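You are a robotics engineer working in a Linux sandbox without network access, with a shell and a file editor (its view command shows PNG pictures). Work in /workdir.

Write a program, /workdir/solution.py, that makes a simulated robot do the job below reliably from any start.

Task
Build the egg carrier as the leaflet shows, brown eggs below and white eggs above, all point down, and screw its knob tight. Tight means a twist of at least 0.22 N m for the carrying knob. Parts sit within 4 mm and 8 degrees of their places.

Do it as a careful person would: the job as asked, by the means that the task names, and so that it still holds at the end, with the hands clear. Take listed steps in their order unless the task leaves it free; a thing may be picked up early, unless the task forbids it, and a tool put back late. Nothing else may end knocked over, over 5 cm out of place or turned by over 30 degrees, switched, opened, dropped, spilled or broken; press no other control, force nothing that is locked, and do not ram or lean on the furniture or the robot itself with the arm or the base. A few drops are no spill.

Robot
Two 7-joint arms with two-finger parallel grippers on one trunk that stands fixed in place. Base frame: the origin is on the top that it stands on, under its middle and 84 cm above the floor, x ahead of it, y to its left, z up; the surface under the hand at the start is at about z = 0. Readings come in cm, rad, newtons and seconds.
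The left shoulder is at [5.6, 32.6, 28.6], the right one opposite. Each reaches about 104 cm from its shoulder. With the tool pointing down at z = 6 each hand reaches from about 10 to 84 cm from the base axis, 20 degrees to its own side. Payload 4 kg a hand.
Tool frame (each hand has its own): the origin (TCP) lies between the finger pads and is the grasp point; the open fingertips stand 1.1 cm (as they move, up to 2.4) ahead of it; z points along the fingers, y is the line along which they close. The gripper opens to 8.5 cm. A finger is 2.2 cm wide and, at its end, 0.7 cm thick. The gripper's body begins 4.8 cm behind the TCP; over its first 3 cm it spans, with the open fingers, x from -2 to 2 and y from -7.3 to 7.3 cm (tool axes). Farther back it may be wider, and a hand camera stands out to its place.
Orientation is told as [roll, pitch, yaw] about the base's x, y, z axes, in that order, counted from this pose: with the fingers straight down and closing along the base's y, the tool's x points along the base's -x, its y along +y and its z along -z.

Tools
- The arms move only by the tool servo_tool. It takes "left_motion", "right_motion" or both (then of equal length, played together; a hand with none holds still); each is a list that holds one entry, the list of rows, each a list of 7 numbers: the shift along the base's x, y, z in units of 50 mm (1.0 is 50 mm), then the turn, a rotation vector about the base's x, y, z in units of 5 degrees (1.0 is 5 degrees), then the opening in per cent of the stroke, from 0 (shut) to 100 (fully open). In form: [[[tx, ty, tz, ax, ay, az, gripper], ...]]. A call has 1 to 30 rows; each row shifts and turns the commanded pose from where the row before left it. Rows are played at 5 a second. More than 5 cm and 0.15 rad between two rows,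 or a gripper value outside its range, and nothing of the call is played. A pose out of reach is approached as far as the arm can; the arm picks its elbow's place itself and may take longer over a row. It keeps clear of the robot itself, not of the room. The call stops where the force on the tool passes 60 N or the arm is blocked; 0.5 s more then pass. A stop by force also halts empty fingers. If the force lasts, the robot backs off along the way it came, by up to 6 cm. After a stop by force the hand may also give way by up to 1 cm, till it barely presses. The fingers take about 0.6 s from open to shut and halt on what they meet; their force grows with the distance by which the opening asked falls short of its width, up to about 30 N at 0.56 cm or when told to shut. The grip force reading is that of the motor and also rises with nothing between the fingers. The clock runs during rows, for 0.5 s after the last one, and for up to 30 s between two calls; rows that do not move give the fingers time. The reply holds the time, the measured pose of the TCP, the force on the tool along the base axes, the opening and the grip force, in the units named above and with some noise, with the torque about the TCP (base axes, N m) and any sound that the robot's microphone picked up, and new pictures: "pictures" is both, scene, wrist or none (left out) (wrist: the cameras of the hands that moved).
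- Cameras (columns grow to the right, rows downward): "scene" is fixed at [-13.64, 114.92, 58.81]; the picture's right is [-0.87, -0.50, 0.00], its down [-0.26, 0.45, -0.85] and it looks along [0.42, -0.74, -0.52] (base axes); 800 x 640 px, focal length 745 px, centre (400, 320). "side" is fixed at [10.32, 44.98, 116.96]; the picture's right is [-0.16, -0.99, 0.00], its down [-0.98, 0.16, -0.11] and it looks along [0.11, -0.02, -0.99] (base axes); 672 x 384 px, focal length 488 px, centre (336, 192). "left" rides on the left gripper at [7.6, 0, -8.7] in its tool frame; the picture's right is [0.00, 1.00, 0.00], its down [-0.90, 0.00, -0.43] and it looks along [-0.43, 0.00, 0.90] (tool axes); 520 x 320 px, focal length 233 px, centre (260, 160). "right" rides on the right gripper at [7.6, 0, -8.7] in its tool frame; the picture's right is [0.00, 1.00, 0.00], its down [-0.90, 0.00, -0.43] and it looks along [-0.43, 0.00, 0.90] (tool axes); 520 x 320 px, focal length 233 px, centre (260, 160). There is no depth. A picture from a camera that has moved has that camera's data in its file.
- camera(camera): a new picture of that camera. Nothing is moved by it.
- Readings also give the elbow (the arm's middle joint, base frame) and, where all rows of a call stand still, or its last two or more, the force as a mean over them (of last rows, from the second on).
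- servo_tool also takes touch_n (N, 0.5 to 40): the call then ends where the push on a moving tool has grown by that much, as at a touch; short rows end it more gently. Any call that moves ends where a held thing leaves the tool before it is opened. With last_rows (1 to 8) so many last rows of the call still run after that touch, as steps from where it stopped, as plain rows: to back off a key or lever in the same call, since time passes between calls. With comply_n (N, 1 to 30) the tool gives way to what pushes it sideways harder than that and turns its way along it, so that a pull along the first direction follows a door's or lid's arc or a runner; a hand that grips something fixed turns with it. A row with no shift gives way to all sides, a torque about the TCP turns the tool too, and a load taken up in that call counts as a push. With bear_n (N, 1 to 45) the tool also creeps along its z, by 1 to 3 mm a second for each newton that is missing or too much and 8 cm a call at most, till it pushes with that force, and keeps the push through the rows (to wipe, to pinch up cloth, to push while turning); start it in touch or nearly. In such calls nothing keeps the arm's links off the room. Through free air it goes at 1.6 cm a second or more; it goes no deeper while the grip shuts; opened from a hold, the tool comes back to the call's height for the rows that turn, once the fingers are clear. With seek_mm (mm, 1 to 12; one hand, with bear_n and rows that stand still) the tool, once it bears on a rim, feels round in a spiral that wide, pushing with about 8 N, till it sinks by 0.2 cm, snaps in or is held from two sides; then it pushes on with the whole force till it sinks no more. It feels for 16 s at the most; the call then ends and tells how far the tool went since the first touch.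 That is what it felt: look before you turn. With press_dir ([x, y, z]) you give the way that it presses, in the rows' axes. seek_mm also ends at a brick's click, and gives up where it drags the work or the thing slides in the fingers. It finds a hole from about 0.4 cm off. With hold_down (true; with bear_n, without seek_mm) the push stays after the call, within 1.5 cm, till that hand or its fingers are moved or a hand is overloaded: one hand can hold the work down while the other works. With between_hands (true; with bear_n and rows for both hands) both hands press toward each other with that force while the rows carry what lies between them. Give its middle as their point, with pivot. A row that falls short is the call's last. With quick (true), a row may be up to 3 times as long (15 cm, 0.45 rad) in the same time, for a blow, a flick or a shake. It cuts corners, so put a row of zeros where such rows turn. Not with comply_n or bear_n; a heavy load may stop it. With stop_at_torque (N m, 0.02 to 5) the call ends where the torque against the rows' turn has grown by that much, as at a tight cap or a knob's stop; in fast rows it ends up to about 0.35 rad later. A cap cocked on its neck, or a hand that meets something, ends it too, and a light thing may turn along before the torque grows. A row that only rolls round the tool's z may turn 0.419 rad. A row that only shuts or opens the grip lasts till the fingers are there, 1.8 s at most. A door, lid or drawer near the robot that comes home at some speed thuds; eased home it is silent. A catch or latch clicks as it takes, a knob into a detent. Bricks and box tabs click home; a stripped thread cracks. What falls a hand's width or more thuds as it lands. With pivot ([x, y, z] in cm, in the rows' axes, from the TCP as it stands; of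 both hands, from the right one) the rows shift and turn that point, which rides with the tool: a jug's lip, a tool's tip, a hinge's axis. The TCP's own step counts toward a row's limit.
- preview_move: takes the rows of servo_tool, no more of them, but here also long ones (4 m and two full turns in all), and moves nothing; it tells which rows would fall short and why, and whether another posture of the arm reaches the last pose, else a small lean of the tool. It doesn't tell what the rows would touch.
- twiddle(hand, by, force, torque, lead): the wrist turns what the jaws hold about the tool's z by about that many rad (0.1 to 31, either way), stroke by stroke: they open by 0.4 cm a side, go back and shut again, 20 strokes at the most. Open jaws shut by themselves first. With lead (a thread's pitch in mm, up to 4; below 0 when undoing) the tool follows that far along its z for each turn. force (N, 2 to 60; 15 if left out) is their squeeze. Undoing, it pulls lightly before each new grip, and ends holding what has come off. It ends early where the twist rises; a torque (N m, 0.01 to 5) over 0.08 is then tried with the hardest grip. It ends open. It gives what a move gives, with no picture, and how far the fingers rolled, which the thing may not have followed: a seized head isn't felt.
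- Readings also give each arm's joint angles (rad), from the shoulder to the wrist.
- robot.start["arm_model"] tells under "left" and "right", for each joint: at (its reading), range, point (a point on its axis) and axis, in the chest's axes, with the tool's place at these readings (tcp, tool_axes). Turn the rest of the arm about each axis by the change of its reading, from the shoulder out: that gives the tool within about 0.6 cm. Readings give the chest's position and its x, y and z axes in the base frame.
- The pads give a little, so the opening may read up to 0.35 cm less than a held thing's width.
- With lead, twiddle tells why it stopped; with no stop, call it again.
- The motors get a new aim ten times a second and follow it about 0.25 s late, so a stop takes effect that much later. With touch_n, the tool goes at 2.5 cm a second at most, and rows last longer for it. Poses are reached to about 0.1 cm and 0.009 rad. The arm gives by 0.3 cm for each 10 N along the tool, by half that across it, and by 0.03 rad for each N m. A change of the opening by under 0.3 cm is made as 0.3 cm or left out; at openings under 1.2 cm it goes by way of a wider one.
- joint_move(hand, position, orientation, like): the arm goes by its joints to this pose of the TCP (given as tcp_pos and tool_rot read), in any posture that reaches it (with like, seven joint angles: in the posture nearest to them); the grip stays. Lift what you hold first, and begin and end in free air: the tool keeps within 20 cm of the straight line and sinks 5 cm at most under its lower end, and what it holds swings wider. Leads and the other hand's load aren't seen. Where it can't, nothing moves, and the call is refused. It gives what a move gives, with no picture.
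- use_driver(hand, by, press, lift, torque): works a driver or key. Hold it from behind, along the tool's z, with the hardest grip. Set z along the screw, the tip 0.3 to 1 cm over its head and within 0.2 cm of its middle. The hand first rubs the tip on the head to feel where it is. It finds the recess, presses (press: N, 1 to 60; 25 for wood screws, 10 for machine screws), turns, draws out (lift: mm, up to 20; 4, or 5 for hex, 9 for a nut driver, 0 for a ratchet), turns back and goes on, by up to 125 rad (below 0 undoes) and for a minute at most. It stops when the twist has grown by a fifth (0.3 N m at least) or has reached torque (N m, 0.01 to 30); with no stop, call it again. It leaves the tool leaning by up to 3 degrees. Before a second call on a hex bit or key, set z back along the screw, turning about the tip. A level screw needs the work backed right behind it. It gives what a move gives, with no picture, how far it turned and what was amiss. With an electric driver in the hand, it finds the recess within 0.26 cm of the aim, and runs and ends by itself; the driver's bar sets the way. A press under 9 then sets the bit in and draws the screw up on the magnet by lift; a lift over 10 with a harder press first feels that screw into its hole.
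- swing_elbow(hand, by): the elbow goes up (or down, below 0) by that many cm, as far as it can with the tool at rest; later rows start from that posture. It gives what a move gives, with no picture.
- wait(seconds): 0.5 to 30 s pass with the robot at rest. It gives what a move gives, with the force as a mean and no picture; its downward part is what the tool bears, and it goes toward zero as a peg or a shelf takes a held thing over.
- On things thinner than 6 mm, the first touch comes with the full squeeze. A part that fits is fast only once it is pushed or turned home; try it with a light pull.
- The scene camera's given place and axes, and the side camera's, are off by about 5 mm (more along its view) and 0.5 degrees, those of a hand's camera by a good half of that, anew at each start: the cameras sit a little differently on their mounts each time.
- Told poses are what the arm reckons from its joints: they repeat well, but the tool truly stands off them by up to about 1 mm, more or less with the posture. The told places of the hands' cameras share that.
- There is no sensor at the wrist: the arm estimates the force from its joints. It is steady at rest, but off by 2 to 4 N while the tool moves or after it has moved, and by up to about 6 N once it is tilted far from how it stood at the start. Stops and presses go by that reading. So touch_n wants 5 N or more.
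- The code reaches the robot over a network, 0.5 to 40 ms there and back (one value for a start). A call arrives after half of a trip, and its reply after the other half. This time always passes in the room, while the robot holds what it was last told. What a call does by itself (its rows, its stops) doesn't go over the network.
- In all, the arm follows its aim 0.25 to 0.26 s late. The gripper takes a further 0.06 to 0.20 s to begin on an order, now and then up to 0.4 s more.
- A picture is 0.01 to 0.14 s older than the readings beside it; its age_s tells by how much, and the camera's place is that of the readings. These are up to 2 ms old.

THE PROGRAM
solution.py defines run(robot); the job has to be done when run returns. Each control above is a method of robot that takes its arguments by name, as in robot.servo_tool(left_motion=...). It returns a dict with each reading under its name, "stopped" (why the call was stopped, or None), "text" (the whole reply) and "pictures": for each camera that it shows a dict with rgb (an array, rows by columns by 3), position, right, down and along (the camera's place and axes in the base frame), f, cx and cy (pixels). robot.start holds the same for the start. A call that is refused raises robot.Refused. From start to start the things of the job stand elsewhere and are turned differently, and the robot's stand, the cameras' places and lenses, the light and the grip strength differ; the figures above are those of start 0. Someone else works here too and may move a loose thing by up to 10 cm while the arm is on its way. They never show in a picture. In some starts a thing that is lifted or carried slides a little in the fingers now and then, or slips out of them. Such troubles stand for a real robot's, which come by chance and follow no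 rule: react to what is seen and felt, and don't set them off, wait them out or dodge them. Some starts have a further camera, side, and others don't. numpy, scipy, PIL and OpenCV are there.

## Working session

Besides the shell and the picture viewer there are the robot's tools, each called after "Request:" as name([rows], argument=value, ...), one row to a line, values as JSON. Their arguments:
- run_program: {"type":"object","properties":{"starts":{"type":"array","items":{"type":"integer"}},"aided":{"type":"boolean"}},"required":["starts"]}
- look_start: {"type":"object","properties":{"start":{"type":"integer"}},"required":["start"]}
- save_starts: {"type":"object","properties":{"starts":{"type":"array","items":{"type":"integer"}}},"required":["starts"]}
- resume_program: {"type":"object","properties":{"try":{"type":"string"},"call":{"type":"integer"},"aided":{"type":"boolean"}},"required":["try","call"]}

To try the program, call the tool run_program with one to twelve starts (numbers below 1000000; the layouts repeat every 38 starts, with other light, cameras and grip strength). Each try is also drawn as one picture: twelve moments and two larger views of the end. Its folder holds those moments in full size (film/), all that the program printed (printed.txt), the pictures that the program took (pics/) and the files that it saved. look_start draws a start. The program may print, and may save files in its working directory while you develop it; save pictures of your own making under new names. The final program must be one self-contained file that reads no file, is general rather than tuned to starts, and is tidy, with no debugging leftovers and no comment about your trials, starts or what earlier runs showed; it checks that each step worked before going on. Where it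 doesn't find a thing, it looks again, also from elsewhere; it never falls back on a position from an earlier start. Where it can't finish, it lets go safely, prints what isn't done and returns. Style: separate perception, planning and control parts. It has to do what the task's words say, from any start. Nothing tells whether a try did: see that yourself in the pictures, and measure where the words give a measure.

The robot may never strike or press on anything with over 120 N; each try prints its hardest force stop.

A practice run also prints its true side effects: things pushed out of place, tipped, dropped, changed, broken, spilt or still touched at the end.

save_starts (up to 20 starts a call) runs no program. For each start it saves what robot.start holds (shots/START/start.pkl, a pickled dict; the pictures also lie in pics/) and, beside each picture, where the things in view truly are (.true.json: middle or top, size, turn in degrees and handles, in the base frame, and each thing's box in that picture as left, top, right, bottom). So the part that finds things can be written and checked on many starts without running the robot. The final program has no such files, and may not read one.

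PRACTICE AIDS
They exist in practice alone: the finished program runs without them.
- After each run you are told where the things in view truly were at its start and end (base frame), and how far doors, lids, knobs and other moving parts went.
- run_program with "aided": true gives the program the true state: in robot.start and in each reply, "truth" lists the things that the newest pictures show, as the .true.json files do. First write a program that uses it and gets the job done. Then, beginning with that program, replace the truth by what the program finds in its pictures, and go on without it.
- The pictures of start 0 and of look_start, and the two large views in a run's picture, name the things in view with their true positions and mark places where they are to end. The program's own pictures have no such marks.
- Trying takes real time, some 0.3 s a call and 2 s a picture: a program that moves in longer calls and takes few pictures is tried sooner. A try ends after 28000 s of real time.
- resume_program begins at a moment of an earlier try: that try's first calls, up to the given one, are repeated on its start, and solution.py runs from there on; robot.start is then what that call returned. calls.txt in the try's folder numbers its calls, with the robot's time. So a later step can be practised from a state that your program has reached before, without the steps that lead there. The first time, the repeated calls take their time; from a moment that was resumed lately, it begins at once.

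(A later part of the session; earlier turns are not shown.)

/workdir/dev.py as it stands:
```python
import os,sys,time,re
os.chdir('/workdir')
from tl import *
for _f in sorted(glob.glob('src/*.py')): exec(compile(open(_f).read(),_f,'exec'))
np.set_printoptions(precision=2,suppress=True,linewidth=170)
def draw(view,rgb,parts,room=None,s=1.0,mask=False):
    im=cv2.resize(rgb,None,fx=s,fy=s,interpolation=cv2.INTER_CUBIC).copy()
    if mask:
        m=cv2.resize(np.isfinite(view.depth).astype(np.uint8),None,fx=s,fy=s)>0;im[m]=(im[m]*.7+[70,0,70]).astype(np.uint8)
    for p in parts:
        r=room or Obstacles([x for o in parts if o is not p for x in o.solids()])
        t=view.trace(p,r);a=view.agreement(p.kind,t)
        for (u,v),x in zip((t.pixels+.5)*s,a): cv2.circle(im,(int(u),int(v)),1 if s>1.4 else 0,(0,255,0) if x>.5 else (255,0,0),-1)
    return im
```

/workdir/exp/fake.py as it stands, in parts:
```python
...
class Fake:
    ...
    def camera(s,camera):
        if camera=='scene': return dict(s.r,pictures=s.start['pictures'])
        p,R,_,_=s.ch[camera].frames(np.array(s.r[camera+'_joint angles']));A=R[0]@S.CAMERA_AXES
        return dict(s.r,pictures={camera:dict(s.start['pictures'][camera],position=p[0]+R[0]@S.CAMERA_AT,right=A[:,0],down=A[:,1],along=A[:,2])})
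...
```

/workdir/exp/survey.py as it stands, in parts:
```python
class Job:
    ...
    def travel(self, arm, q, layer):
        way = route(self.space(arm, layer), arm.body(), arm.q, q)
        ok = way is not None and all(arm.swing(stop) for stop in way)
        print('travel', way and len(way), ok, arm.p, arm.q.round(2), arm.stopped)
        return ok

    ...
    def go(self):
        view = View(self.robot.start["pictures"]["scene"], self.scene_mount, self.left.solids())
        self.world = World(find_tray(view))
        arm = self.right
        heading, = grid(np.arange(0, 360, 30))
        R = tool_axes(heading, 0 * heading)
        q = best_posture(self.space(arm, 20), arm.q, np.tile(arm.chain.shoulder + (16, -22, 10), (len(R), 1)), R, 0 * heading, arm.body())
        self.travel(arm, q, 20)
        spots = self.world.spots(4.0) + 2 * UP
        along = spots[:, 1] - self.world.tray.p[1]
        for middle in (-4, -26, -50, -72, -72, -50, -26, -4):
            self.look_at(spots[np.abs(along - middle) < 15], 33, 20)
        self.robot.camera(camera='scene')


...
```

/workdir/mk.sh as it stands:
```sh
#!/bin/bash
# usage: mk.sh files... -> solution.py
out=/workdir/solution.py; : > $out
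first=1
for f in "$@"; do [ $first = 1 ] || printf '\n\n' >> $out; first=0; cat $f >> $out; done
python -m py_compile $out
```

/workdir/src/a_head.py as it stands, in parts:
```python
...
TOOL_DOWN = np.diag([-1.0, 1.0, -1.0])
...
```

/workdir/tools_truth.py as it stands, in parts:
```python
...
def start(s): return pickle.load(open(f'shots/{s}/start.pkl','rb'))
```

Request:
run_program(starts=[1,2,3,7,10,12,17,20,25,27,29,32])

```text
start 1: the program crashed; ended at 15 s after 6 calls; force stops 0; side effects: none; picture: runs/012_start1/film.png
truly, at the start (base frame, cm): short spacer middle [38.2, 13.1, 2.4], turned -137.0 degrees; egg plate middle [38.5, -3.5, 2.5], turned -90.0 degrees; brown egg middle [24.0, 56.8, 4.6], turned -90.0 degrees; brown egg middle [24.0, 50.8, 4.6], turned -90.0 degrees; brown egg middle [36.3, 19.5, 4.2], turned 48.0 degrees; brown egg middle [30.0, 56.8, 4.6], turned -90.0 degrees; brown egg middle [30.0, 50.8, 4.6], turned -90.0 degrees; brown egg middle [30.0, 44.8, 4.6], turned -90.0 degrees; long spacer middle [30.7, 17.4, 3.5], turned 91.0 degrees; egg plate middle [17.3, 2.1, 2.4], turned -52.0 degrees; white egg middle [36.0, 56.8, 4.6], turned -90.0 degrees; white egg middle [36.0, 50.8, 4.6], turned -90.0 degrees; white egg middle [36.0, 44.8, 4.6], turned -90.0 degrees; white egg middle [42.0, 56.8, 4.6], turned -90.0 degrees; white egg middle [54.5, 49.1, 2.1], turned 156.0 degrees; white egg middle [42.0, 44.8, 4.6], turned -90.0 degrees
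truly, at the end (base frame, cm): short spacer middle [38.2, 13.1, 2.4], turned -137.0 degrees; egg plate middle [38.5, -3.5, 2.5], turned -90.0 degrees; brown egg middle [24.0, 56.8, 4.6], turned -90.0 degrees; brown egg middle [24.0, 50.8, 4.6], turned -90.0 degrees; brown egg middle [36.3, 19.5, 4.2], turned 48.0 degrees; brown egg middle [30.0, 56.8, 4.6], turned -90.0 degrees; brown egg middle [30.0, 50.8, 4.6], turned -90.0 degrees; brown egg middle [30.0, 44.8, 4.6], turned -90.0 degrees; long spacer middle [30.7, 17.4, 3.5], turned 91.0 degrees; egg plate middle [17.3, 2.1, 2.4], turned -52.0 degrees; white egg middle [36.0, 56.8, 4.6], turned -90.0 degrees; white egg middle [36.0, 50.8, 4.6], turned -90.0 degrees; white egg middle [36.0, 44.8, 4.6], turned -90.0 degrees; white egg middle [42.0, 56.8, 4.6], turned -90.0 degrees; white egg middle [54.5, 49.1, 2.1], turned 156.0 degrees; white egg middle [42.0, 44.8, 4.6], turned -90.0 degrees
travel 3 True [ 22.  -55.   38.5] [ 0.3 -0.3  1.   1.7  0.2  1.6  2.2] None
travel 2 True [29.2 59.5 31.8] [-0.9  0.3  0.   1.6 -0.1  1.6 -0.6] None
Traceback (most recent call last):
  File "solution.py", line 1249, in run
    Job(robot).go()
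    ~~~~~~~~~~~~~^^
  File "solution.py", line 1243, in go
    self.look_at(spots[np.abs(along - middle) < 15], 33, 20)
    ~~~~~~~~~~~~^^^^^^^^^^^^^^^^^^^^^^^^^^^^^^^^^^^^^^^^^^^^
  File "solution.py", line 1229, in look_at
    self.views.append(View(arm.picture(), arm.mount, column(arm.chain), arm.width))
                           ~~~~~~~~~~~^^
  File "solution.py", line 1164, in picture
    return self._note(self.robot.camera(camera=self.side))["pictures"][self.side]
           ~~~~~~~~~~^^^^^^^^^^^^^^^^^^^^^^^^^^^^^^^^^^^^^
  File "solution.py", line 1142, in _note
    self.q, self.p = np.array(reply[f"{side}_joint angles"]), np.array(reply[f"{side}_tcp_pos"])
                              ~~~~~^^^^^^^^^^^^^^^^^^^^^^^^
KeyError: 'left_joint angles'

start 2: the program crashed; ended at 17 s after 6 calls; force stops 0; side effects: none; picture: runs/012_start2/film.png
truly, at the start (base frame, cm): short spacer middle [41.4, -11.1, 2.4], turned -47.0 degrees; egg plate middle [27.5, -3.6, 2.5], turned -145.0 degrees; brown egg middle [24.0, 46.8, 4.6], turned -90.0 degrees; brown egg middle [24.0, 40.8, 4.6], turned -90.0 degrees; brown egg middle [24.0, 34.8, 4.6], turned -90.0 degrees; brown egg middle [30.0, 46.8, 4.6], turned -90.0 degrees; brown egg middle [30.0, 40.8, 4.6], turned -90.0 degrees; brown egg middle [30.0, 34.8, 4.6], turned -90.0 degrees; long spacer middle [38.0, -21.8, 3.5], turned -103.0 degrees; egg plate middle [28.3, -37.5, 2.4], turned 98.0 degrees; white egg middle [36.0, 46.8, 4.6], turned -90.0 degrees; white egg middle [36.0, 40.8, 4.6], turned -90.0 degrees; white egg middle [36.0, 34.8, 4.6], turned -90.0 degrees; white egg middle [42.0, 46.8, 4.6], turned -90.0 degrees; white egg middle [59.3, 43.0, 2.3], turned 127.0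 degrees; white egg middle [42.0, 34.8, 4.6], turned -90.0 degrees
truly, at the end (base frame, cm): short spacer middle [41.4, -11.1, 2.4], turned -47.0 degrees; egg plate middle [27.5, -3.6, 2.5], turned -145.0 degrees; brown egg middle [24.0, 46.8, 4.6], turned -90.0 degrees; brown egg middle [24.0, 40.8, 4.6], turned -90.0 degrees; brown egg middle [24.0, 34.8, 4.6], turned -90.0 degrees; brown egg middle [30.0, 46.8, 4.6], turned -90.0 degrees; brown egg middle [30.0, 40.8, 4.6], turned -90.0 degrees; brown egg middle [30.0, 34.8, 4.6], turned -90.0 degrees; long spacer middle [38.0, -21.8, 3.5], turned -103.0 degrees; egg plate middle [28.3, -37.5, 2.4], turned 98.0 degrees; white egg middle [36.0, 46.8, 4.6], turned -90.0 degrees; white egg middle [36.0, 40.8, 4.6], turned -90.0 degrees; white egg middle [36.0, 34.8, 4.6], turned -90.0 degrees; white egg middle [42.0, 46.8, 4.6], turned -90.0 degrees; white egg middle [59.3, 43.0, 2.3], turned 127.0 degrees; white egg middle [42.0, 34.8, 4.6], turned -90.0 degrees
travel 3 True [ 22.  -55.   38.5] [ 0.3 -0.3  1.   1.7  0.2  1.6  2.2] None
travel None False [36.5 28.1 34.1] [-1.7 -0.3 -1.4  1.7 -0.3  1.5 -2.8] None
no look
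travel 2 True [26.2 11.5 33.6] [-1.2 -0.6 -1.5  1.6 -0.3  1.6 -1.8] None
Traceback (most recent call last):
  File "solution.py", line 1249, in run
    Job(robot).go()
    ~~~~~~~~~~~~~^^
  File "solution.py", line 1243, in go
    self.look_at(spots[np.abs(along - middle) < 15], 33, 20)
    ~~~~~~~~~~~~^^^^^^^^^^^^^^^^^^^^^^^^^^^^^^^^^^^^^^^^^^^^
  File "solution.py", line 1229, in look_at
    self.views.append(View(arm.picture(), arm.mount, column(arm.chain), arm.width))
                           ~~~~~~~~~~~^^
  File "solution.py", line 1164, in picture
    return self._note(self.robot.camera(camera=self.side))["pictures"][self.side]
           ~~~~~~~~~~^^^^^^^^^^^^^^^^^^^^^^^^^^^^^^^^^^^^^
  File "solution.py", line 1142, in _note
    self.q, self.p = np.array(reply[f"{side}_joint angles"]), np.array(reply[f"{side}_tcp_pos"])
                              ~~~~~^^^^^^^^^^^^^^^^^^^^^^^^
KeyError: 'left_joint angles'

start 3: the program crashed; ended at 9 s after 4 calls; force stops 0; side effects: none; picture: runs/012_start3/film.png
truly, at the start (base frame, cm): short spacer middle [39.1, 57.5, 2.4], turned 162.0 degrees; egg plate middle [36.7, 43.8, 2.5], turned 9.0 degrees; brown egg middle [24.0, 96.8, 4.6], turned -90.0 degrees; brown egg middle [24.0, 90.8, 4.6], turned -90.0 degrees; brown egg middle [43.3, 74.6, 4.2], turned 68.0 degrees; brown egg middle [30.0, 96.8, 4.6], turned -90.0 degrees; brown egg middle [30.0, 90.8, 4.6], turned -90.0 degrees; brown egg middle [20.0, 58.8, 4.2], turned -164.0 degrees; long spacer middle [29.0, 61.3, 3.5], turned -60.0 degrees; egg plate middle [18.8, 17.3, 2.5], turned -92.0 degrees; white egg middle [36.0, 96.8, 4.6], turned -90.0 degrees; white egg middle [36.0, 90.8, 4.6], turned -90.0 degrees; white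 egg middle [36.0, 84.8, 4.6], turned -90.0 degrees; white egg middle [47.2, 67.5, 4.2], turned -8.0 degrees; white egg middle [42.0, 90.8, 4.6], turned -90.0 degrees; white egg middle [53.8, 95.8, 2.2], turned 63.0 degrees
truly, at the end (base frame, cm): short spacer middle [39.1, 57.5, 2.4], turned 162.0 degrees; egg plate middle [36.7, 43.8, 2.5], turned 9.0 degrees; brown egg middle [24.0, 96.8, 4.6], turned -90.0 degrees; brown egg middle [24.0, 90.8, 4.6], turned -90.0 degrees; brown egg middle [43.3, 74.6, 4.2], turned 68.0 degrees; brown egg middle [30.0, 96.8, 4.6], turned -90.0 degrees; brown egg middle [30.0, 90.8, 4.6], turned -90.0 degrees; brown egg middle [20.0, 58.8, 4.2], turned -164.0 degrees; long spacer middle [29.0, 61.3, 3.5], turned -60.0 degrees; egg plate middle [18.8, 17.3, 2.5], turned -92.0 degrees; white egg middle [36.0, 96.8, 4.6], turned -90.0 degrees; white egg middle [36.0, 90.8, 4.6], turned -90.0 degrees; white egg middle [36.0, 84.8, 4.6], turned -90.0 degrees; white egg middle [47.2, 67.5, 4.2], turned -8.0 degrees; white egg middle [42.0, 90.8, 4.6], turned -90.0 degrees; white egg middle [53.8, 95.8, 2.2], turned 63.0 degrees
travel 2 True [ 22.  -55.   38.5] [ 0.3 -0.3  0.9  1.7  0.2  1.6  2.2] None
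travel 1 True [28.8 82.7 25.8] [-1.1  0.4  0.   1.5  0.1  1.  -0.6] None
Traceback (most recent call last):
  File "solution.py", line 1249, in run
    Job(robot).go()
    ~~~~~~~~~~~~~^^
  File "solution.py", line 1243, in go
    self.look_at(spots[np.abs(along - middle) < 15], 33, 20)
    ~~~~~~~~~~~~^^^^^^^^^^^^^^^^^^^^^^^^^^^^^^^^^^^^^^^^^^^^
  File "solution.py", line 1229, in look_at
    self.views.append(View(arm.picture(), arm.mount, column(arm.chain), arm.width))
                           ~~~~~~~~~~~^^
  File "solution.py", line 1164, in picture
    return self._note(self.robot.camera(camera=self.side))["pictures"][self.side]
           ~~~~~~~~~~^^^^^^^^^^^^^^^^^^^^^^^^^^^^^^^^^^^^^
  File "solution.py", line 1142, in _note
    self.q, self.p = np.array(reply[f"{side}_joint angles"]), np.array(reply[f"{side}_tcp_pos"])
                              ~~~~~^^^^^^^^^^^^^^^^^^^^^^^^
KeyError: 'left_joint angles'

start 7: the program crashed; ended at 11 s after 5 calls; force stops 0; side effects: none; picture: runs/012_start7/film.png
truly, at the start (base frame, cm): short spacer middle [19.1, 24.3, 2.4], turned -29.0 degrees; egg plate middle [38.5, 16.5, 2.5], turned -90.0 degrees; brown egg middle [24.0, 76.8, 4.6], turned -90.0 degrees; brown egg middle [24.0, 70.8, 4.6], turned -90.0 degrees; brown egg middle [24.0, 64.8, 4.6], turned -90.0 degrees; brown egg middle [30.0, 76.8, 4.6], turned -90.0 degrees; brown egg middle [30.0, 70.8, 4.6], turned -90.0 degrees; brown egg middle [12.4, 72.1, 2.2], turned 104.0 degrees; long spacer middle [20.1, 11.6, 3.5], turned -24.0 degrees; egg plate middle [27.2, -6.6, 2.5], turned -86.0 degrees; white egg middle [36.0, 76.8, 4.6], turned -90.0 degrees; white egg middle [36.0, 70.8, 4.6], turned -90.0 degrees; white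 egg middle [36.0, 64.8, 4.6], turned -90.0 degrees; white egg middle [42.0, 76.8, 4.6], turned -90.0 degrees; white egg middle [42.0, 70.8, 4.6], turned -90.0 degrees; white egg middle [53.6, 67.5, 2.3], turned 118.0 degrees
truly, at the end (base frame, cm): short spacer middle [19.1, 24.3, 2.4], turned -29.0 degrees; egg plate middle [38.5, 16.5, 2.5], turned -90.0 degrees; brown egg middle [24.0, 76.8, 4.6], turned -90.0 degrees; brown egg middle [24.0, 70.8, 4.6], turned -90.0 degrees; brown egg middle [24.0, 64.8, 4.6], turned -90.0 degrees; brown egg middle [30.0, 76.8, 4.6], turned -90.0 degrees; brown egg middle [30.0, 70.8, 4.6], turned -90.0 degrees; brown egg middle [12.4, 72.1, 2.2], turned 104.0 degrees; long spacer middle [20.1, 11.6, 3.5], turned -24.0 degrees; egg plate middle [27.2, -6.6, 2.5], turned -86.0 degrees; white egg middle [36.0, 76.8, 4.6], turned -90.0 degrees; white egg middle [36.0, 70.8, 4.6], turned -90.0 degrees; white egg middle [36.0, 64.8, 4.6], turned -90.0 degrees; white egg middle [42.0, 76.8, 4.6], turned -90.0 degrees; white egg middle [42.0, 70.8, 4.6], turned -90.0 degrees; white egg middle [53.6, 67.5, 2.3], turned 118.0 degrees
travel 3 True [ 22.  -55.   38.6] [ 0.3 -0.3  1.   1.7  0.2  1.6  2.2] None
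travel 1 True [29.6 71.1 34. ] [-1.5  0.4 -0.7  1.3  0.3  1.5 -0.8] None
Traceback (most recent call last):
  File "solution.py", line 1249, in run
    Job(robot).go()
    ~~~~~~~~~~~~~^^
  File "solution.py", line 1243, in go
    self.look_at(spots[np.abs(along - middle) < 15], 33, 20)
    ~~~~~~~~~~~~^^^^^^^^^^^^^^^^^^^^^^^^^^^^^^^^^^^^^^^^^^^^
  File "solution.py", line 1229, in look_at
    self.views.append(View(arm.picture(), arm.mount, column(arm.chain), arm.width))
                           ~~~~~~~~~~~^^
  File "solution.py", line 1164, in picture
    return self._note(self.robot.camera(camera=self.side))["pictures"][self.side]
           ~~~~~~~~~~^^^^^^^^^^^^^^^^^^^^^^^^^^^^^^^^^^^^^
  File "solution.py", line 1142, in _note
    self.q, self.p = np.array(reply[f"{side}_joint angles"]), np.array(reply[f"{side}_tcp_pos"])
                              ~~~~~^^^^^^^^^^^^^^^^^^^^^^^^
KeyError: 'left_joint angles'

start 10: the program crashed; ended at 14 s after 6 calls; force stops 0; side effects: none; picture: runs/012_start10/film.png
truly, at the start (base frame, cm): short spacer middle [15.9, 16.7, 1.0], turned -93.0 degrees; egg plate middle [38.5, -3.5, 2.5], turned -90.0 degrees; brown egg middle [24.0, 56.8, 4.6], turned -90.0 degrees; brown egg middle [24.0, 50.8, 4.6], turned -90.0 degrees; brown egg middle [24.0, 44.8, 4.6], turned -90.0 degrees; brown egg middle [30.0, 56.8, 4.6], turned -90.0 degrees; brown egg middle [30.0, 50.8, 4.6], turned -90.0 degrees; brown egg middle [28.3, 18.5, 4.2], turned 72.0 degrees; long spacer middle [50.0, 20.2, 2.3], turned -173.0 degrees; egg plate middle [26.8, -24.2, 2.5], turned 88.0 degrees; white egg middle [36.0, 56.8, 4.6], turned -90.0 degrees; white egg middle [36.0, 50.8, 4.6], turned -90.0 degrees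; white egg middle [36.0, 44.8, 4.6], turned -90.0 degrees; white egg middle [42.0, 56.8, 4.6], turned -90.0 degrees; white egg middle [42.0, 50.8, 4.6], turned -90.0 degrees; white egg middle [42.0, 44.8, 4.6], turned -90.0 degrees
truly, at the end (base frame, cm): short spacer middle [15.9, 16.7, 1.0], turned -93.0 degrees; egg plate middle [38.5, -3.5, 2.5], turned -90.0 degrees; brown egg middle [24.0, 56.8, 4.6], turned -90.0 degrees; brown egg middle [24.0, 50.8, 4.6], turned -90.0 degrees; brown egg middle [24.0, 44.8, 4.6], turned -90.0 degrees; brown egg middle [30.0, 56.8, 4.6], turned -90.0 degrees; brown egg middle [30.0, 50.8, 4.6], turned -90.0 degrees; brown egg middle [28.3, 18.5, 4.2], turned 72.0 degrees; long spacer middle [50.0, 20.2, 2.3], turned -173.0 degrees; egg plate middle [26.8, -24.2, 2.5], turned 88.0 degrees; white egg middle [36.0, 56.8, 4.6], turned -90.0 degrees; white egg middle [36.0, 50.8, 4.6], turned -90.0 degrees; white egg middle [36.0, 44.8, 4.6], turned -90.0 degrees; white egg middle [42.0, 56.8, 4.6], turned -90.0 degrees; white egg middle [42.0, 50.8, 4.6], turned -90.0 degrees; white egg middle [42.0, 44.8, 4.6], turned -90.0 degrees
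travel 3 True [ 22.  -55.1  38.6] [ 0.3 -0.2  1.   1.7  0.2  1.6  2.2] None
travel 2 True [30.3 58.9 31.8] [-0.9  0.3  0.   1.6 -0.2  1.5 -0.6] None
Traceback (most recent call last):
  File "solution.py", line 1249, in run
    Job(robot).go()
    ~~~~~~~~~~~~~^^
  File "solution.py", line 1243, in go
    self.look_at(spots[np.abs(along - middle) < 15], 33, 20)
    ~~~~~~~~~~~~^^^^^^^^^^^^^^^^^^^^^^^^^^^^^^^^^^^^^^^^^^^^
  File "solution.py", line 1229, in look_at
    self.views.append(View(arm.picture(), arm.mount, column(arm.chain), arm.width))
                           ~~~~~~~~~~~^^
  File "solution.py", line 1164, in picture
    return self._note(self.robot.camera(camera=self.side))["pictures"][self.side]
           ~~~~~~~~~~^^^^^^^^^^^^^^^^^^^^^^^^^^^^^^^^^^^^^
  File "solution.py", line 1142, in _note
    self.q, self.p = np.array(reply[f"{side}_joint angles"]), np.array(reply[f"{side}_tcp_pos"])
                              ~~~~~^^^^^^^^^^^^^^^^^^^^^^^^
KeyError: 'left_joint angles'

start 12: the program crashed; ended at 14 s after 6 calls; force stops 0; side effects: none; picture: runs/012_start12/film.png
truly, at the start (base frame, cm): short spacer middle [37.2, 21.6, 2.4], turned 50.0 degrees; egg plate middle [24.5, 14.8, 2.5], turned -6.0 degrees; brown egg middle [24.0, 66.8, 4.6], turned -90.0 degrees; brown egg middle [24.0, 60.8, 4.6], turned -90.0 degrees; brown egg middle [29.9, 29.5, 4.2], turned 22.0 degrees; brown egg middle [30.0, 66.8, 4.6], turned -90.0 degrees; brown egg middle [30.0, 60.8, 4.6], turned -90.0 degrees; brown egg middle [30.0, 54.8, 4.6], turned -90.0 degrees; long spacer middle [45.8, 10.1, 3.5], turned 71.0 degrees; egg plate middle [18.5, -9.7, 2.5], turned -62.0 degrees; white egg middle [36.0, 66.8, 4.6], turned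 -90.0 degrees; white egg middle [36.0, 60.8, 4.6], turned -90.0 degrees; white egg middle [36.0, 54.8, 4.6], turned -90.0 degrees; white egg middle [53.0, 51.7, 2.1], turned -84.0 degrees; white egg middle [42.0, 60.8, 4.6], turned -90.0 degrees; white egg middle [42.0, 54.8, 4.6], turned -90.0 degrees
truly, at the end (base frame, cm): short spacer middle [37.2, 21.6, 2.4], turned 50.0 degrees; egg plate middle [24.5, 14.8, 2.5], turned -6.0 degrees; brown egg middle [24.0, 66.8, 4.6], turned -90.0 degrees; brown egg middle [24.0, 60.8, 4.6], turned -90.0 degrees; brown egg middle [29.9, 29.5, 4.2], turned 22.0 degrees; brown egg middle [30.0, 66.8, 4.6], turned -90.0 degrees; brown egg middle [30.0, 60.8, 4.6], turned -90.0 degrees; brown egg middle [30.0, 54.8, 4.6], turned -90.0 degrees; long spacer middle [45.8, 10.1, 3.5], turned 71.0 degrees; egg plate middle [18.5, -9.7, 2.5], turned -62.0 degrees; white egg middle [36.0, 66.8, 4.6], turned -90.0 degrees; white egg middle [36.0, 60.8, 4.6], turned -90.0 degrees; white egg middle [36.0, 54.8, 4.6], turned -90.0 degrees; white egg middle [53.0, 51.7, 2.1], turned -84.0 degrees; white egg middle [42.0, 60.8, 4.6], turned -90.0 degrees; white egg middle [42.0, 54.8, 4.6], turned -90.0 degrees
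travel 3 True [ 22.  -55.   38.6] [ 0.3 -0.3  1.   1.7  0.2  1.6  2.2] None
travel 2 True [30.9 59.4 34. ] [-0.8  0.1  0.1  1.6 -0.   1.4 -0.7] None
Traceback (most recent call last):
  File "solution.py", line 1249, in run
    Job(robot).go()
    ~~~~~~~~~~~~~^^
  File "solution.py", line 1243, in go
    self.look_at(spots[np.abs(along - middle) < 15], 33, 20)
    ~~~~~~~~~~~~^^^^^^^^^^^^^^^^^^^^^^^^^^^^^^^^^^^^^^^^^^^^
  File "solution.py", line 1229, in look_at
    self.views.append(View(arm.picture(), arm.mount, column(arm.chain), arm.width))
                           ~~~~~~~~~~~^^
  File "solution.py", line 1164, in picture
    return self._note(self.robot.camera(camera=self.side))["pictures"][self.side]
           ~~~~~~~~~~^^^^^^^^^^^^^^^^^^^^^^^^^^^^^^^^^^^^^
  File "solution.py", line 1142, in _note
    self.q, self.p = np.array(reply[f"{side}_joint angles"]), np.array(reply[f"{side}_tcp_pos"])
                              ~~~~~^^^^^^^^^^^^^^^^^^^^^^^^
KeyError: 'left_joint angles'

start 17: the program crashed; ended at 11 s after 5 calls; force stops 0; side effects: none; picture: runs/012_start17/film.png
truly, at the start (base frame, cm): short spacer middle [30.9, 21.5, 2.4], turned -15.0 degrees; egg plate middle [38.5, -3.5, 2.5], turned -90.0 degrees; brown egg middle [24.0, 56.8, 4.6], turned -90.0 degrees; brown egg middle [24.0, 50.8, 4.6], turned -90.0 degrees; brown egg middle [24.0, 44.8, 4.6], turned -90.0 degrees; brown egg middle [30.0, 56.8, 4.6], turned -90.0 degrees; brown egg middle [3.6, 44.1, 2.1], turned -101.0 degrees; brown egg middle [30.0, 44.8, 4.6], turned -90.0 degrees; long spacer middle [37.0, 16.9, 3.5], turned 10.0 degrees; egg plate middle [17.7, -12.3, 2.5], turned 149.0 degrees; white egg middle [36.0, 56.8, 4.6], turned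 -90.0 degrees; white egg middle [36.0, 50.8, 4.6], turned -90.0 degrees; white egg middle [36.0, 44.8, 4.6], turned -90.0 degrees; white egg middle [42.0, 56.8, 4.6], turned -90.0 degrees; white egg middle [42.0, 50.8, 4.6], turned -90.0 degrees; white egg middle [42.0, 44.8, 4.6], turned -90.0 degrees
truly, at the end (base frame, cm): short spacer middle [30.9, 21.5, 2.4], turned -15.0 degrees; egg plate middle [38.5, -3.5, 2.5], turned -90.0 degrees; brown egg middle [24.0, 56.8, 4.6], turned -90.0 degrees; brown egg middle [24.0, 50.8, 4.6], turned -90.0 degrees; brown egg middle [24.0, 44.8, 4.6], turned -90.0 degrees; brown egg middle [30.0, 56.8, 4.6], turned -90.0 degrees; brown egg middle [3.6, 44.1, 2.1], turned -101.0 degrees; brown egg middle [30.0, 44.8, 4.6], turned -90.0 degrees; long spacer middle [37.0, 16.9, 3.5], turned 10.0 degrees; egg plate middle [17.7, -12.3, 2.5], turned 149.0 degrees; white egg middle [36.0, 56.8, 4.6], turned -90.0 degrees; white egg middle [36.0, 50.8, 4.6], turned -90.0 degrees; white egg middle [36.0, 44.8, 4.6], turned -90.0 degrees; white egg middle [42.0, 56.8, 4.6], turned -90.0 degrees; white egg middle [42.0, 50.8, 4.6], turned -90.0 degrees; white egg middle [42.0, 44.8, 4.6], turned -90.0 degrees
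travel 3 True [ 22.  -55.1  38.6] [ 0.3 -0.3  1.   1.7  0.2  1.6  2.2] None
travel 1 True [30.3 60.4 31.7] [-1.   0.3  0.   1.5 -0.1  1.6 -0.6] None
Traceback (most recent call last):
  File "solution.py", line 1249, in run
    Job(robot).go()
    ~~~~~~~~~~~~~^^
  File "solution.py", line 1243, in go
    self.look_at(spots[np.abs(along - middle) < 15], 33, 20)
    ~~~~~~~~~~~~^^^^^^^^^^^^^^^^^^^^^^^^^^^^^^^^^^^^^^^^^^^^
  File "solution.py", line 1229, in look_at
    self.views.append(View(arm.picture(), arm.mount, column(arm.chain), arm.width))
                           ~~~~~~~~~~~^^
  File "solution.py", line 1164, in picture
    return self._note(self.robot.camera(camera=self.side))["pictures"][self.side]
           ~~~~~~~~~~^^^^^^^^^^^^^^^^^^^^^^^^^^^^^^^^^^^^^
  File "solution.py", line 1142, in _note
    self.q, self.p = np.array(reply[f"{side}_joint angles"]), np.array(reply[f"{side}_tcp_pos"])
                              ~~~~~^^^^^^^^^^^^^^^^^^^^^^^^
KeyError: 'left_joint angles'

start 20: the program crashed; ended at 12 s after 5 calls; force stops 0; side effects: none; picture: runs/012_start20/film.png
truly, at the start (base frame, cm): short spacer middle [33.6, 19.2, 2.4], turned -59.0 degrees; egg plate middle [22.4, 21.3, 2.5], turned -90.0 degrees; brown egg middle [8.5, 47.7, 2.1], turned -147.0 degrees; brown egg middle [24.0, 70.8, 4.6], turned -90.0 degrees; brown egg middle [24.0, 64.8, 4.6], turned -90.0 degrees; brown egg middle [30.0, 76.8, 4.6], turned -90.0 degrees; brown egg middle [30.0, 70.8, 4.6], turned -90.0 degrees; brown egg middle [30.0, 64.8, 4.6], turned -90.0 degrees; long spacer middle [44.3, 26.5, 3.5], turned -30.0 degrees; egg plate middle [21.3, 2.4, 2.5], turned -96.0 degrees; white egg middle [36.0, 76.8, 4.6], turned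 -90.0 degrees; white egg middle [55.0, 67.4, 2.3], turned -83.0 degrees; white egg middle [36.0, 64.8, 4.6], turned -90.0 degrees; white egg middle [42.0, 76.8, 4.6], turned -90.0 degrees; white egg middle [42.0, 70.8, 4.6], turned -90.0 degrees; white egg middle [42.0, 64.8, 4.6], turned -90.0 degrees
truly, at the end (base frame, cm): short spacer middle [33.6, 19.2, 2.4], turned -59.0 degrees; egg plate middle [22.4, 21.3, 2.5], turned -90.0 degrees; brown egg middle [8.5, 47.7, 2.1], turned -147.0 degrees; brown egg middle [24.0, 70.8, 4.6], turned -90.0 degrees; brown egg middle [24.0, 64.8, 4.6], turned -90.0 degrees; brown egg middle [30.0, 76.8, 4.6], turned -90.0 degrees; brown egg middle [30.0, 70.8, 4.6], turned -90.0 degrees; brown egg middle [30.0, 64.8, 4.6], turned -90.0 degrees; long spacer middle [44.3, 26.5, 3.5], turned -30.0 degrees; egg plate middle [21.3, 2.4, 2.5], turned -96.0 degrees; white egg middle [36.0, 76.8, 4.6], turned -90.0 degrees; white egg middle [55.0, 67.4, 2.3], turned -83.0 degrees; white egg middle [36.0, 64.8, 4.6], turned -90.0 degrees; white egg middle [42.0, 76.8, 4.6], turned -90.0 degrees; white egg middle [42.0, 70.8, 4.6], turned -90.0 degrees; white egg middle [42.0, 64.8, 4.6], turned -90.0 degrees
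travel 2 True [ 22.  -55.   38.5] [ 0.3 -0.3  0.9  1.7  0.2  1.6  2.2] None
travel 2 True [30.1 62.5 25.8] [-0.7  0.1  0.   1.9  0.2  0.9 -1. ] None
Traceback (most recent call last):
  File "solution.py", line 1249, in run
    Job(robot).go()
    ~~~~~~~~~~~~~^^
  File "solution.py", line 1243, in go
    self.look_at(spots[np.abs(along - middle) < 15], 33, 20)
    ~~~~~~~~~~~~^^^^^^^^^^^^^^^^^^^^^^^^^^^^^^^^^^^^^^^^^^^^
  File "solution.py", line 1229, in look_at
    self.views.append(View(arm.picture(), arm.mount, column(arm.chain), arm.width))
                           ~~~~~~~~~~~^^
  File "solution.py", line 1164, in picture
    return self._note(self.robot.camera(camera=self.side))["pictures"][self.side]
           ~~~~~~~~~~^^^^^^^^^^^^^^^^^^^^^^^^^^^^^^^^^^^^^
  File "solution.py", line 1142, in _note
    self.q, self.p = np.array(reply[f"{side}_joint angles"]), np.array(reply[f"{side}_tcp_pos"])
                              ~~~~~^^^^^^^^^^^^^^^^^^^^^^^^
KeyError: 'left_joint angles'

start 25: the program crashed; ended at 11 s after 5 calls; force stops 0; side effects: none; picture: runs/012_start25/film.png
truly, at the start (base frame, cm): short spacer middle [38.4, 35.8, 2.4], turned -17.0 degrees; egg plate middle [38.5, 16.5, 2.5], turned -90.0 degrees; brown egg middle [24.0, 76.8, 4.6], turned -90.0 degrees; brown egg middle [24.0, 70.8, 4.6], turned -90.0 degrees; brown egg middle [24.0, 64.8, 4.6], turned -90.0 degrees; brown egg middle [30.0, 76.8, 4.6], turned -90.0 degrees; brown egg middle [30.0, 70.8, 4.6], turned -90.0 degrees; brown egg middle [21.5, 31.3, 4.2], turned 7.0 degrees; long spacer middle [15.8, 41.6, 1.0], turned 90.0 degrees; egg plate middle [20.7, -5.6, 2.5], turned 133.0 degrees; white egg middle [36.0, 76.8, 4.6], turned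 -90.0 degrees; white egg middle [36.0, 70.8, 4.6], turned -90.0 degrees; white egg middle [36.0, 64.8, 4.6], turned -90.0 degrees; white egg middle [42.0, 76.8, 4.6], turned -90.0 degrees; white egg middle [42.0, 70.8, 4.6], turned -90.0 degrees; white egg middle [42.0, 64.8, 4.6], turned -90.0 degrees
truly, at the end (base frame, cm): short spacer middle [38.4, 35.8, 2.4], turned -17.0 degrees; egg plate middle [38.5, 16.5, 2.5], turned -90.0 degrees; brown egg middle [24.0, 76.8, 4.6], turned -90.0 degrees; brown egg middle [24.0, 70.8, 4.6], turned -90.0 degrees; brown egg middle [24.0, 64.8, 4.6], turned -90.0 degrees; brown egg middle [30.0, 76.8, 4.6], turned -90.0 degrees; brown egg middle [30.0, 70.8, 4.6], turned -90.0 degrees; brown egg middle [21.5, 31.3, 4.2], turned 7.0 degrees; long spacer middle [15.8, 41.6, 1.0], turned 90.0 degrees; egg plate middle [20.7, -5.6, 2.5], turned 133.0 degrees; white egg middle [36.0, 76.8, 4.6], turned -90.0 degrees; white egg middle [36.0, 70.8, 4.6], turned -90.0 degrees; white egg middle [36.0, 64.8, 4.6], turned -90.0 degrees; white egg middle [42.0, 76.8, 4.6], turned -90.0 degrees; white egg middle [42.0, 70.8, 4.6], turned -90.0 degrees; white egg middle [42.0, 64.8, 4.6], turned -90.0 degrees
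travel 3 True [ 22.  -55.   38.6] [ 0.3 -0.3  1.   1.7  0.2  1.6  2.2] None
travel 1 True [30.  71.3 34. ] [-1.   0.3 -0.   1.3  0.   1.5 -0.6] None
Traceback (most recent call last):
  File "solution.py", line 1249, in run
    Job(robot).go()
    ~~~~~~~~~~~~~^^
  File "solution.py", line 1243, in go
    self.look_at(spots[np.abs(along - middle) < 15], 33, 20)
    ~~~~~~~~~~~~^^^^^^^^^^^^^^^^^^^^^^^^^^^^^^^^^^^^^^^^^^^^
  File "solution.py", line 1229, in look_at
    self.views.append(View(arm.picture(), arm.mount, column(arm.chain), arm.width))
                           ~~~~~~~~~~~^^
  File "solution.py", line 1164, in picture
    return self._note(self.robot.camera(camera=self.side))["pictures"][self.side]
           ~~~~~~~~~~^^^^^^^^^^^^^^^^^^^^^^^^^^^^^^^^^^^^^
  File "solution.py", line 1142, in _note
    self.q, self.p = np.array(reply[f"{side}_joint angles"]), np.array(reply[f"{side}_tcp_pos"])
                              ~~~~~^^^^^^^^^^^^^^^^^^^^^^^^
KeyError: 'left_joint angles'

start 27: the program crashed; ended at 11 s after 5 calls; force stops 0; side effects: none; picture: runs/012_start27/film.png
truly, at the start (base frame, cm): short spacer middle [45.8, 43.6, 2.4], turned -7.0 degrees; egg plate middle [22.8, 32.1, 2.5], turned 38.0 degrees; brown egg middle [24.0, 76.8, 4.6], turned -90.0 degrees; brown egg middle [24.0, 70.8, 4.6], turned -90.0 degrees; brown egg middle [12.6, 69.8, 2.2], turned 94.0 degrees; brown egg middle [30.0, 76.8, 4.6], turned -90.0 degrees; brown egg middle [7.2, 80.6, 2.3], turned -140.0 degrees; brown egg middle [11.7, 57.5, 2.1], turned 44.0 degrees; long spacer middle [39.6, 11.3, 3.5], turned 2.0 degrees; egg plate middle [22.0, 0.1, 2.5], turned -19.0 degrees; white egg middle [36.0, 76.8, 4.6], turned -90.0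 degrees; white egg middle [36.0, 70.8, 4.6], turned -90.0 degrees; white egg middle [36.0, 64.8, 4.6], turned -90.0 degrees; white egg middle [42.0, 76.8, 4.6], turned -90.0 degrees; white egg middle [42.0, 70.8, 4.6], turned -90.0 degrees; white egg middle [42.0, 64.8, 4.6], turned -90.0 degrees
truly, at the end (base frame, cm): short spacer middle [45.8, 43.6, 2.4], turned -7.0 degrees; egg plate middle [22.8, 32.1, 2.5], turned 38.0 degrees; brown egg middle [24.0, 76.8, 4.6], turned -90.0 degrees; brown egg middle [24.0, 70.8, 4.6], turned -90.0 degrees; brown egg middle [12.6, 69.8, 2.2], turned 94.0 degrees; brown egg middle [30.0, 76.8, 4.6], turned -90.0 degrees; brown egg middle [7.2, 80.6, 2.3], turned -140.0 degrees; brown egg middle [11.7, 57.5, 2.1], turned 44.0 degrees; long spacer middle [39.6, 11.3, 3.5], turned 2.0 degrees; egg plate middle [22.0, 0.1, 2.5], turned -19.0 degrees; white egg middle [36.0, 76.8, 4.6], turned -90.0 degrees; white egg middle [36.0, 70.8, 4.6], turned -90.0 degrees; white egg middle [36.0, 64.8, 4.6], turned -90.0 degrees; white egg middle [42.0, 76.8, 4.6], turned -90.0 degrees; white egg middle [42.0, 70.8, 4.6], turned -90.0 degrees; white egg middle [42.0, 64.8, 4.6], turned -90.0 degrees
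travel 3 True [ 22.  -55.1  38.6] [ 0.3 -0.3  1.   1.7  0.2  1.6  2.2] None
travel 1 True [29.7 72.4 34. ] [-1.5  0.5 -0.7  1.3  0.3  1.5 -0.8] None
Traceback (most recent call last):
  File "solution.py", line 1249, in run
    Job(robot).go()
    ~~~~~~~~~~~~~^^
  File "solution.py", line 1243, in go
    self.look_at(spots[np.abs(along - middle) < 15], 33, 20)
    ~~~~~~~~~~~~^^^^^^^^^^^^^^^^^^^^^^^^^^^^^^^^^^^^^^^^^^^^
  File "solution.py", line 1229, in look_at
    self.views.append(View(arm.picture(), arm.mount, column(arm.chain), arm.width))
                           ~~~~~~~~~~~^^
  File "solution.py", line 1164, in picture
    return self._note(self.robot.camera(camera=self.side))["pictures"][self.side]
           ~~~~~~~~~~^^^^^^^^^^^^^^^^^^^^^^^^^^^^^^^^^^^^^
  File "solution.py", line 1142, in _note
    self.q, self.p = np.array(reply[f"{side}_joint angles"]), np.array(reply[f"{side}_tcp_pos"])
                              ~~~~~^^^^^^^^^^^^^^^^^^^^^^^^
KeyError: 'left_joint angles'

start 29: the program crashed; ended at 7 s after 3 calls; force stops 0; side effects: none; picture: runs/012_start29/film.png
truly, at the start (base frame, cm): short spacer middle [46.5, 16.0, 2.4], turned -120.0 degrees; egg plate middle [20.7, 2.3, 2.5], turned 109.0 degrees; brown egg middle [12.6, 28.8, 2.1], turned 76.0 degrees; brown egg middle [24.0, 50.8, 4.6], turned -90.0 degrees; brown egg middle [24.0, 44.8, 4.6], turned -90.0 degrees; brown egg middle [30.0, 56.8, 4.6], turned -90.0 degrees; brown egg middle [30.0, 50.8, 4.6], turned -90.0 degrees; brown egg middle [29.3, 17.8, 4.2], turned 79.0 degrees; long spacer middle [38.4, -2.2, 3.5], turned 52.0 degrees; egg plate middle [24.9, -22.3, 2.5], turned -27.0 degrees; white egg middle [36.0, 56.8, 4.6], turned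 -90.0 degrees; white egg middle [57.1, 54.3, 2.3], turned 170.0 degrees; white egg middle [36.0, 44.8, 4.6], turned -90.0 degrees; white egg middle [42.0, 56.8, 4.6], turned -90.0 degrees; white egg middle [42.0, 50.8, 4.6], turned -90.0 degrees; white egg middle [42.0, 44.8, 4.6], turned -90.0 degrees
truly, at the end (base frame, cm): short spacer middle [46.5, 16.0, 2.4], turned -120.0 degrees; egg plate middle [20.7, 2.3, 2.5], turned 109.0 degrees; brown egg middle [12.6, 28.8, 2.1], turned 76.0 degrees; brown egg middle [24.0, 50.8, 4.6], turned -90.0 degrees; brown egg middle [24.0, 44.8, 4.6], turned -90.0 degrees; brown egg middle [30.0, 56.8, 4.6], turned -90.0 degrees; brown egg middle [30.0, 50.8, 4.6], turned -90.0 degrees; brown egg middle [29.3, 17.8, 4.2], turned 79.0 degrees; long spacer middle [38.4, -2.2, 3.5], turned 52.0 degrees; egg plate middle [24.9, -22.3, 2.5], turned -27.0 degrees; white egg middle [36.0, 56.8, 4.6], turned -90.0 degrees; white egg middle [57.1, 54.3, 2.3], turned 170.0 degrees; white egg middle [36.0, 44.8, 4.6], turned -90.0 degrees; white egg middle [42.0, 56.8, 4.6], turned -90.0 degrees; white egg middle [42.0, 50.8, 4.6], turned -90.0 degrees; white egg middle [42.0, 44.8, 4.6], turned -90.0 degrees
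travel 1 True [ 22.  -55.   38.6] [-2.2 -0.2 -1.   1.7 -0.1  1.6 -2.5] None
travel 1 True [29.4 60.5 31.8] [-1.5  0.4 -0.8  1.5  0.1  1.6 -0.8] None
Traceback (most recent call last):
  File "solution.py", line 1249, in run
    Job(robot).go()
    ~~~~~~~~~~~~~^^
  File "solution.py", line 1243, in go
    self.look_at(spots[np.abs(along - middle) < 15], 33, 20)
    ~~~~~~~~~~~~^^^^^^^^^^^^^^^^^^^^^^^^^^^^^^^^^^^^^^^^^^^^
  File "solution.py", line 1229, in look_at
    self.views.append(View(arm.picture(), arm.mount, column(arm.chain), arm.width))
                           ~~~~~~~~~~~^^
  File "solution.py", line 1164, in picture
    return self._note(self.robot.camera(camera=self.side))["pictures"][self.side]
           ~~~~~~~~~~^^^^^^^^^^^^^^^^^^^^^^^^^^^^^^^^^^^^^
  File "solution.py", line 1142, in _note
    self.q, self.p = np.array(reply[f"{side}_joint angles"]), np.array(reply[f"{side}_tcp_pos"])
                              ~~~~~^^^^^^^^^^^^^^^^^^^^^^^^
KeyError: 'left_joint angles'

start 32: the program crashed; ended at 17 s after 7 calls; force stops 0; side effects: none; picture: runs/012_start32/film.png
truly, at the start (base frame, cm): short spacer middle [45.3, 19.2, 2.4], turned 88.0 degrees; egg plate middle [26.3, 12.7, 2.5], turned 5.0 degrees; brown egg middle [24.0, 66.8, 4.6], turned -90.0 degrees; brown egg middle [25.4, 29.1, 4.2], turned -43.0 degrees; brown egg middle [24.0, 54.8, 4.6], turned -90.0 degrees; brown egg middle [30.0, 66.8, 4.6], turned -90.0 degrees; brown egg middle [30.0, 60.8, 4.6], turned -90.0 degrees; brown egg middle [30.0, 54.8, 4.6], turned -90.0 degrees; long spacer middle [14.7, 26.1, 1.0], turned -80.0 degrees; egg plate middle [25.6, -17.7, 2.4], turned 10.0 degrees; white egg middle [36.0, 66.8, 4.6], turned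 -90.0 degrees; white egg middle [36.0, 60.8, 4.6], turned -90.0 degrees; white egg middle [36.0, 54.8, 4.6], turned -90.0 degrees; white egg middle [42.0, 66.8, 4.6], turned -90.0 degrees; white egg middle [40.7, 28.8, 4.2], turned 114.0 degrees; white egg middle [42.0, 54.8, 4.6], turned -90.0 degrees
truly, at the end (base frame, cm): short spacer middle [45.3, 19.2, 2.4], turned 88.0 degrees; egg plate middle [26.3, 12.7, 2.5], turned 5.0 degrees; brown egg middle [24.0, 66.8, 4.6], turned -90.0 degrees; brown egg middle [25.4, 29.1, 4.2], turned -43.0 degrees; brown egg middle [24.0, 54.8, 4.6], turned -90.0 degrees; brown egg middle [30.0, 66.8, 4.6], turned -90.0 degrees; brown egg middle [30.0, 60.8, 4.6], turned -90.0 degrees; brown egg middle [30.0, 54.8, 4.6], turned -90.0 degrees; long spacer middle [14.7, 26.1, 1.0], turned -80.0 degrees; egg plate middle [25.6, -17.7, 2.4], turned 10.0 degrees; white egg middle [36.0, 66.8, 4.6], turned -90.0 degrees; white egg middle [36.0, 60.8, 4.6], turned -90.0 degrees; white egg middle [36.0, 54.8, 4.6], turned -90.0 degrees; white egg middle [42.0, 66.8, 4.6], turned -90.0 degrees; white egg middle [40.7, 28.8, 4.2], turned 114.0 degrees; white egg middle [42.0, 54.8, 4.6], turned -90.0 degrees
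travel 3 True [ 22.  -55.   38.6] [ 0.3 -0.3  1.   1.7  0.2  1.6  2.2] None
travel 3 True [30.3 67.1 31.8] [-0.7  0.5  0.6  1.3 -0.3  1.7 -0.3] None
Traceback (most recent call last):
  File "solution.py", line 1249, in run
    Job(robot).go()
    ~~~~~~~~~~~~~^^
  File "solution.py", line 1243, in go
    self.look_at(spots[np.abs(along - middle) < 15], 33, 20)
    ~~~~~~~~~~~~^^^^^^^^^^^^^^^^^^^^^^^^^^^^^^^^^^^^^^^^^^^^
  File "solution.py", line 1229, in look_at
    self.views.append(View(arm.picture(), arm.mount, column(arm.chain), arm.width))
                           ~~~~~~~~~~~^^
  File "solution.py", line 1164, in picture
    return self._note(self.robot.camera(camera=self.side))["pictures"][self.side]
           ~~~~~~~~~~^^^^^^^^^^^^^^^^^^^^^^^^^^^^^^^^^^^^^
  File "solution.py", line 1142, in _note
    self.q, self.p = np.array(reply[f"{side}_joint angles"]), np.array(reply[f"{side}_tcp_pos"])
                              ~~~~~^^^^^^^^^^^^^^^^^^^^^^^^
KeyError: 'left_joint angles'
```

```bash
cd /workdir && sed -i 's/return self._note(self.robot.camera(camera=self.side))\["pictures"\]\[self.side\]/return self.robot.camera(camera=self.side)["pictures"][self.side]/' src/f_arm.py && sed -i "s/    print('travel'/    0 and print('travel'/; s/        self.robot.camera(camera='scene')/        r=self.robot.camera(camera='scene');print(list(r),list(r['pictures']['scene']))/" exp/survey.py && sed -i "s/return dict(s.r,pictures=/return dict(pictures=/" exp/fake.py && ./mk.sh src/*.py exp/survey.py && python exp/fake.py 0 && rm -rf runs/012_* && python - <<'E'
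from dev import *
np.set_printoptions(precision=3)
for s in (0,1,2,5,9):
    r=start(s);c=r['pictures']['left'];R=Rotation.from_euler('xyz',r['left_tool_rot']).as_matrix()@TOOL_DOWN
    print((c['position']-r['left_tcp_pos'])@R,np.array(c['along'])@R,np.array(c['right'])@R,c['f'],c['rgb'].shape,r['pictures']['scene']['f'])
E
```

```text
['pictures'] ['position', 'right', 'down', 'along', 'f', 'cx', 'cy', 'age_s', 'rgb']
start 0 cpu 3.7 sim 57
[ 7.69  -0.075 -8.65 ] [-0.429  0.     0.903] [0.001 1.    0.   ] 232.9 (320, 520, 3) 745.3
[ 7.65  0.03 -8.65] [-0.432 -0.     0.902] [-0.001  1.    -0.   ] 232.9 (320, 520, 3) 796.5
[ 7.673 -0.06  -8.625] [-0.428  0.     0.904] [0. 1. 0.] 232.9 (320, 520, 3) 773.9
[ 7.58 -0.01 -8.63] [-0.431 -0.001  0.902] [-0.     1.     0.001] 232.9 (320, 520, 3) 707.0
[ 7.687 -0.107 -8.624] [-0.431  0.001  0.903] [-0.     1.    -0.001] 232.9 (320, 520, 3) 751.7
```

Request:
run_program(starts=[10])

```text
start 10: the program ran to its end; ended at 66 s after 24 calls; force stops 0; side effects: none; picture: runs/013_start10/film.png
truly, at the start (base frame, cm): short spacer middle [15.9, 16.7, 1.0], turned -93.0 degrees; egg plate middle [38.5, -3.5, 2.5], turned -90.0 degrees; brown egg middle [24.0, 56.8, 4.6], turned -90.0 degrees; brown egg middle [24.0, 50.8, 4.6], turned -90.0 degrees; brown egg middle [24.0, 44.8, 4.6], turned -90.0 degrees; brown egg middle [30.0, 56.8, 4.6], turned -90.0 degrees; brown egg middle [30.0, 50.8, 4.6], turned -90.0 degrees; brown egg middle [28.3, 18.5, 4.2], turned 72.0 degrees; long spacer middle [50.0, 20.2, 2.3], turned -173.0 degrees; egg plate middle [26.8, -24.2, 2.5], turned 88.0 degrees; white egg middle [36.0, 56.8, 4.6], turned -90.0 degrees; white egg middle [36.0, 50.8, 4.6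], turned -90.0 degrees; white egg middle [36.0, 44.8, 4.6], turned -90.0 degrees; white egg middle [42.0, 56.8, 4.6], turned -90.0 degrees; white egg middle [42.0, 50.8, 4.6], turned -90.0 degrees; white egg middle [42.0, 44.8, 4.6], turned -90.0 degrees
truly, at the end (base frame, cm): short spacer middle [15.9, 16.7, 1.0], turned -93.0 degrees; egg plate middle [38.5, -3.5, 2.5], turned -90.0 degrees; brown egg middle [24.0, 56.8, 4.6], turned -90.0 degrees; brown egg middle [24.0, 50.8, 4.6], turned -90.0 degrees; brown egg middle [24.0, 44.8, 4.6], turned -90.0 degrees; brown egg middle [30.0, 56.8, 4.6], turned -90.0 degrees; brown egg middle [30.0, 50.8, 4.6], turned -90.0 degrees; brown egg middle [28.3, 18.5, 4.2], turned 72.0 degrees; long spacer middle [50.0, 20.2, 2.3], turned -173.0 degrees; egg plate middle [26.8, -24.2, 2.5], turned 88.0 degrees; white egg middle [36.0, 56.8, 4.6], turned -90.0 degrees; white egg middle [36.0, 50.8, 4.6], turned -90.0 degrees; white egg middle [36.0, 44.8, 4.6], turned -90.0 degrees; white egg middle [42.0, 56.8, 4.6], turned -90.0 degrees; white egg middle [42.0, 50.8, 4.6], turned -90.0 degrees; white egg middle [42.0, 44.8, 4.6], turned -90.0 degrees
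['stopped', 'text', 'taken', 'pictures'] ['position', 'right', 'down', 'along', 'f', 'cx', 'cy', 'age_s', 'rgb']
```

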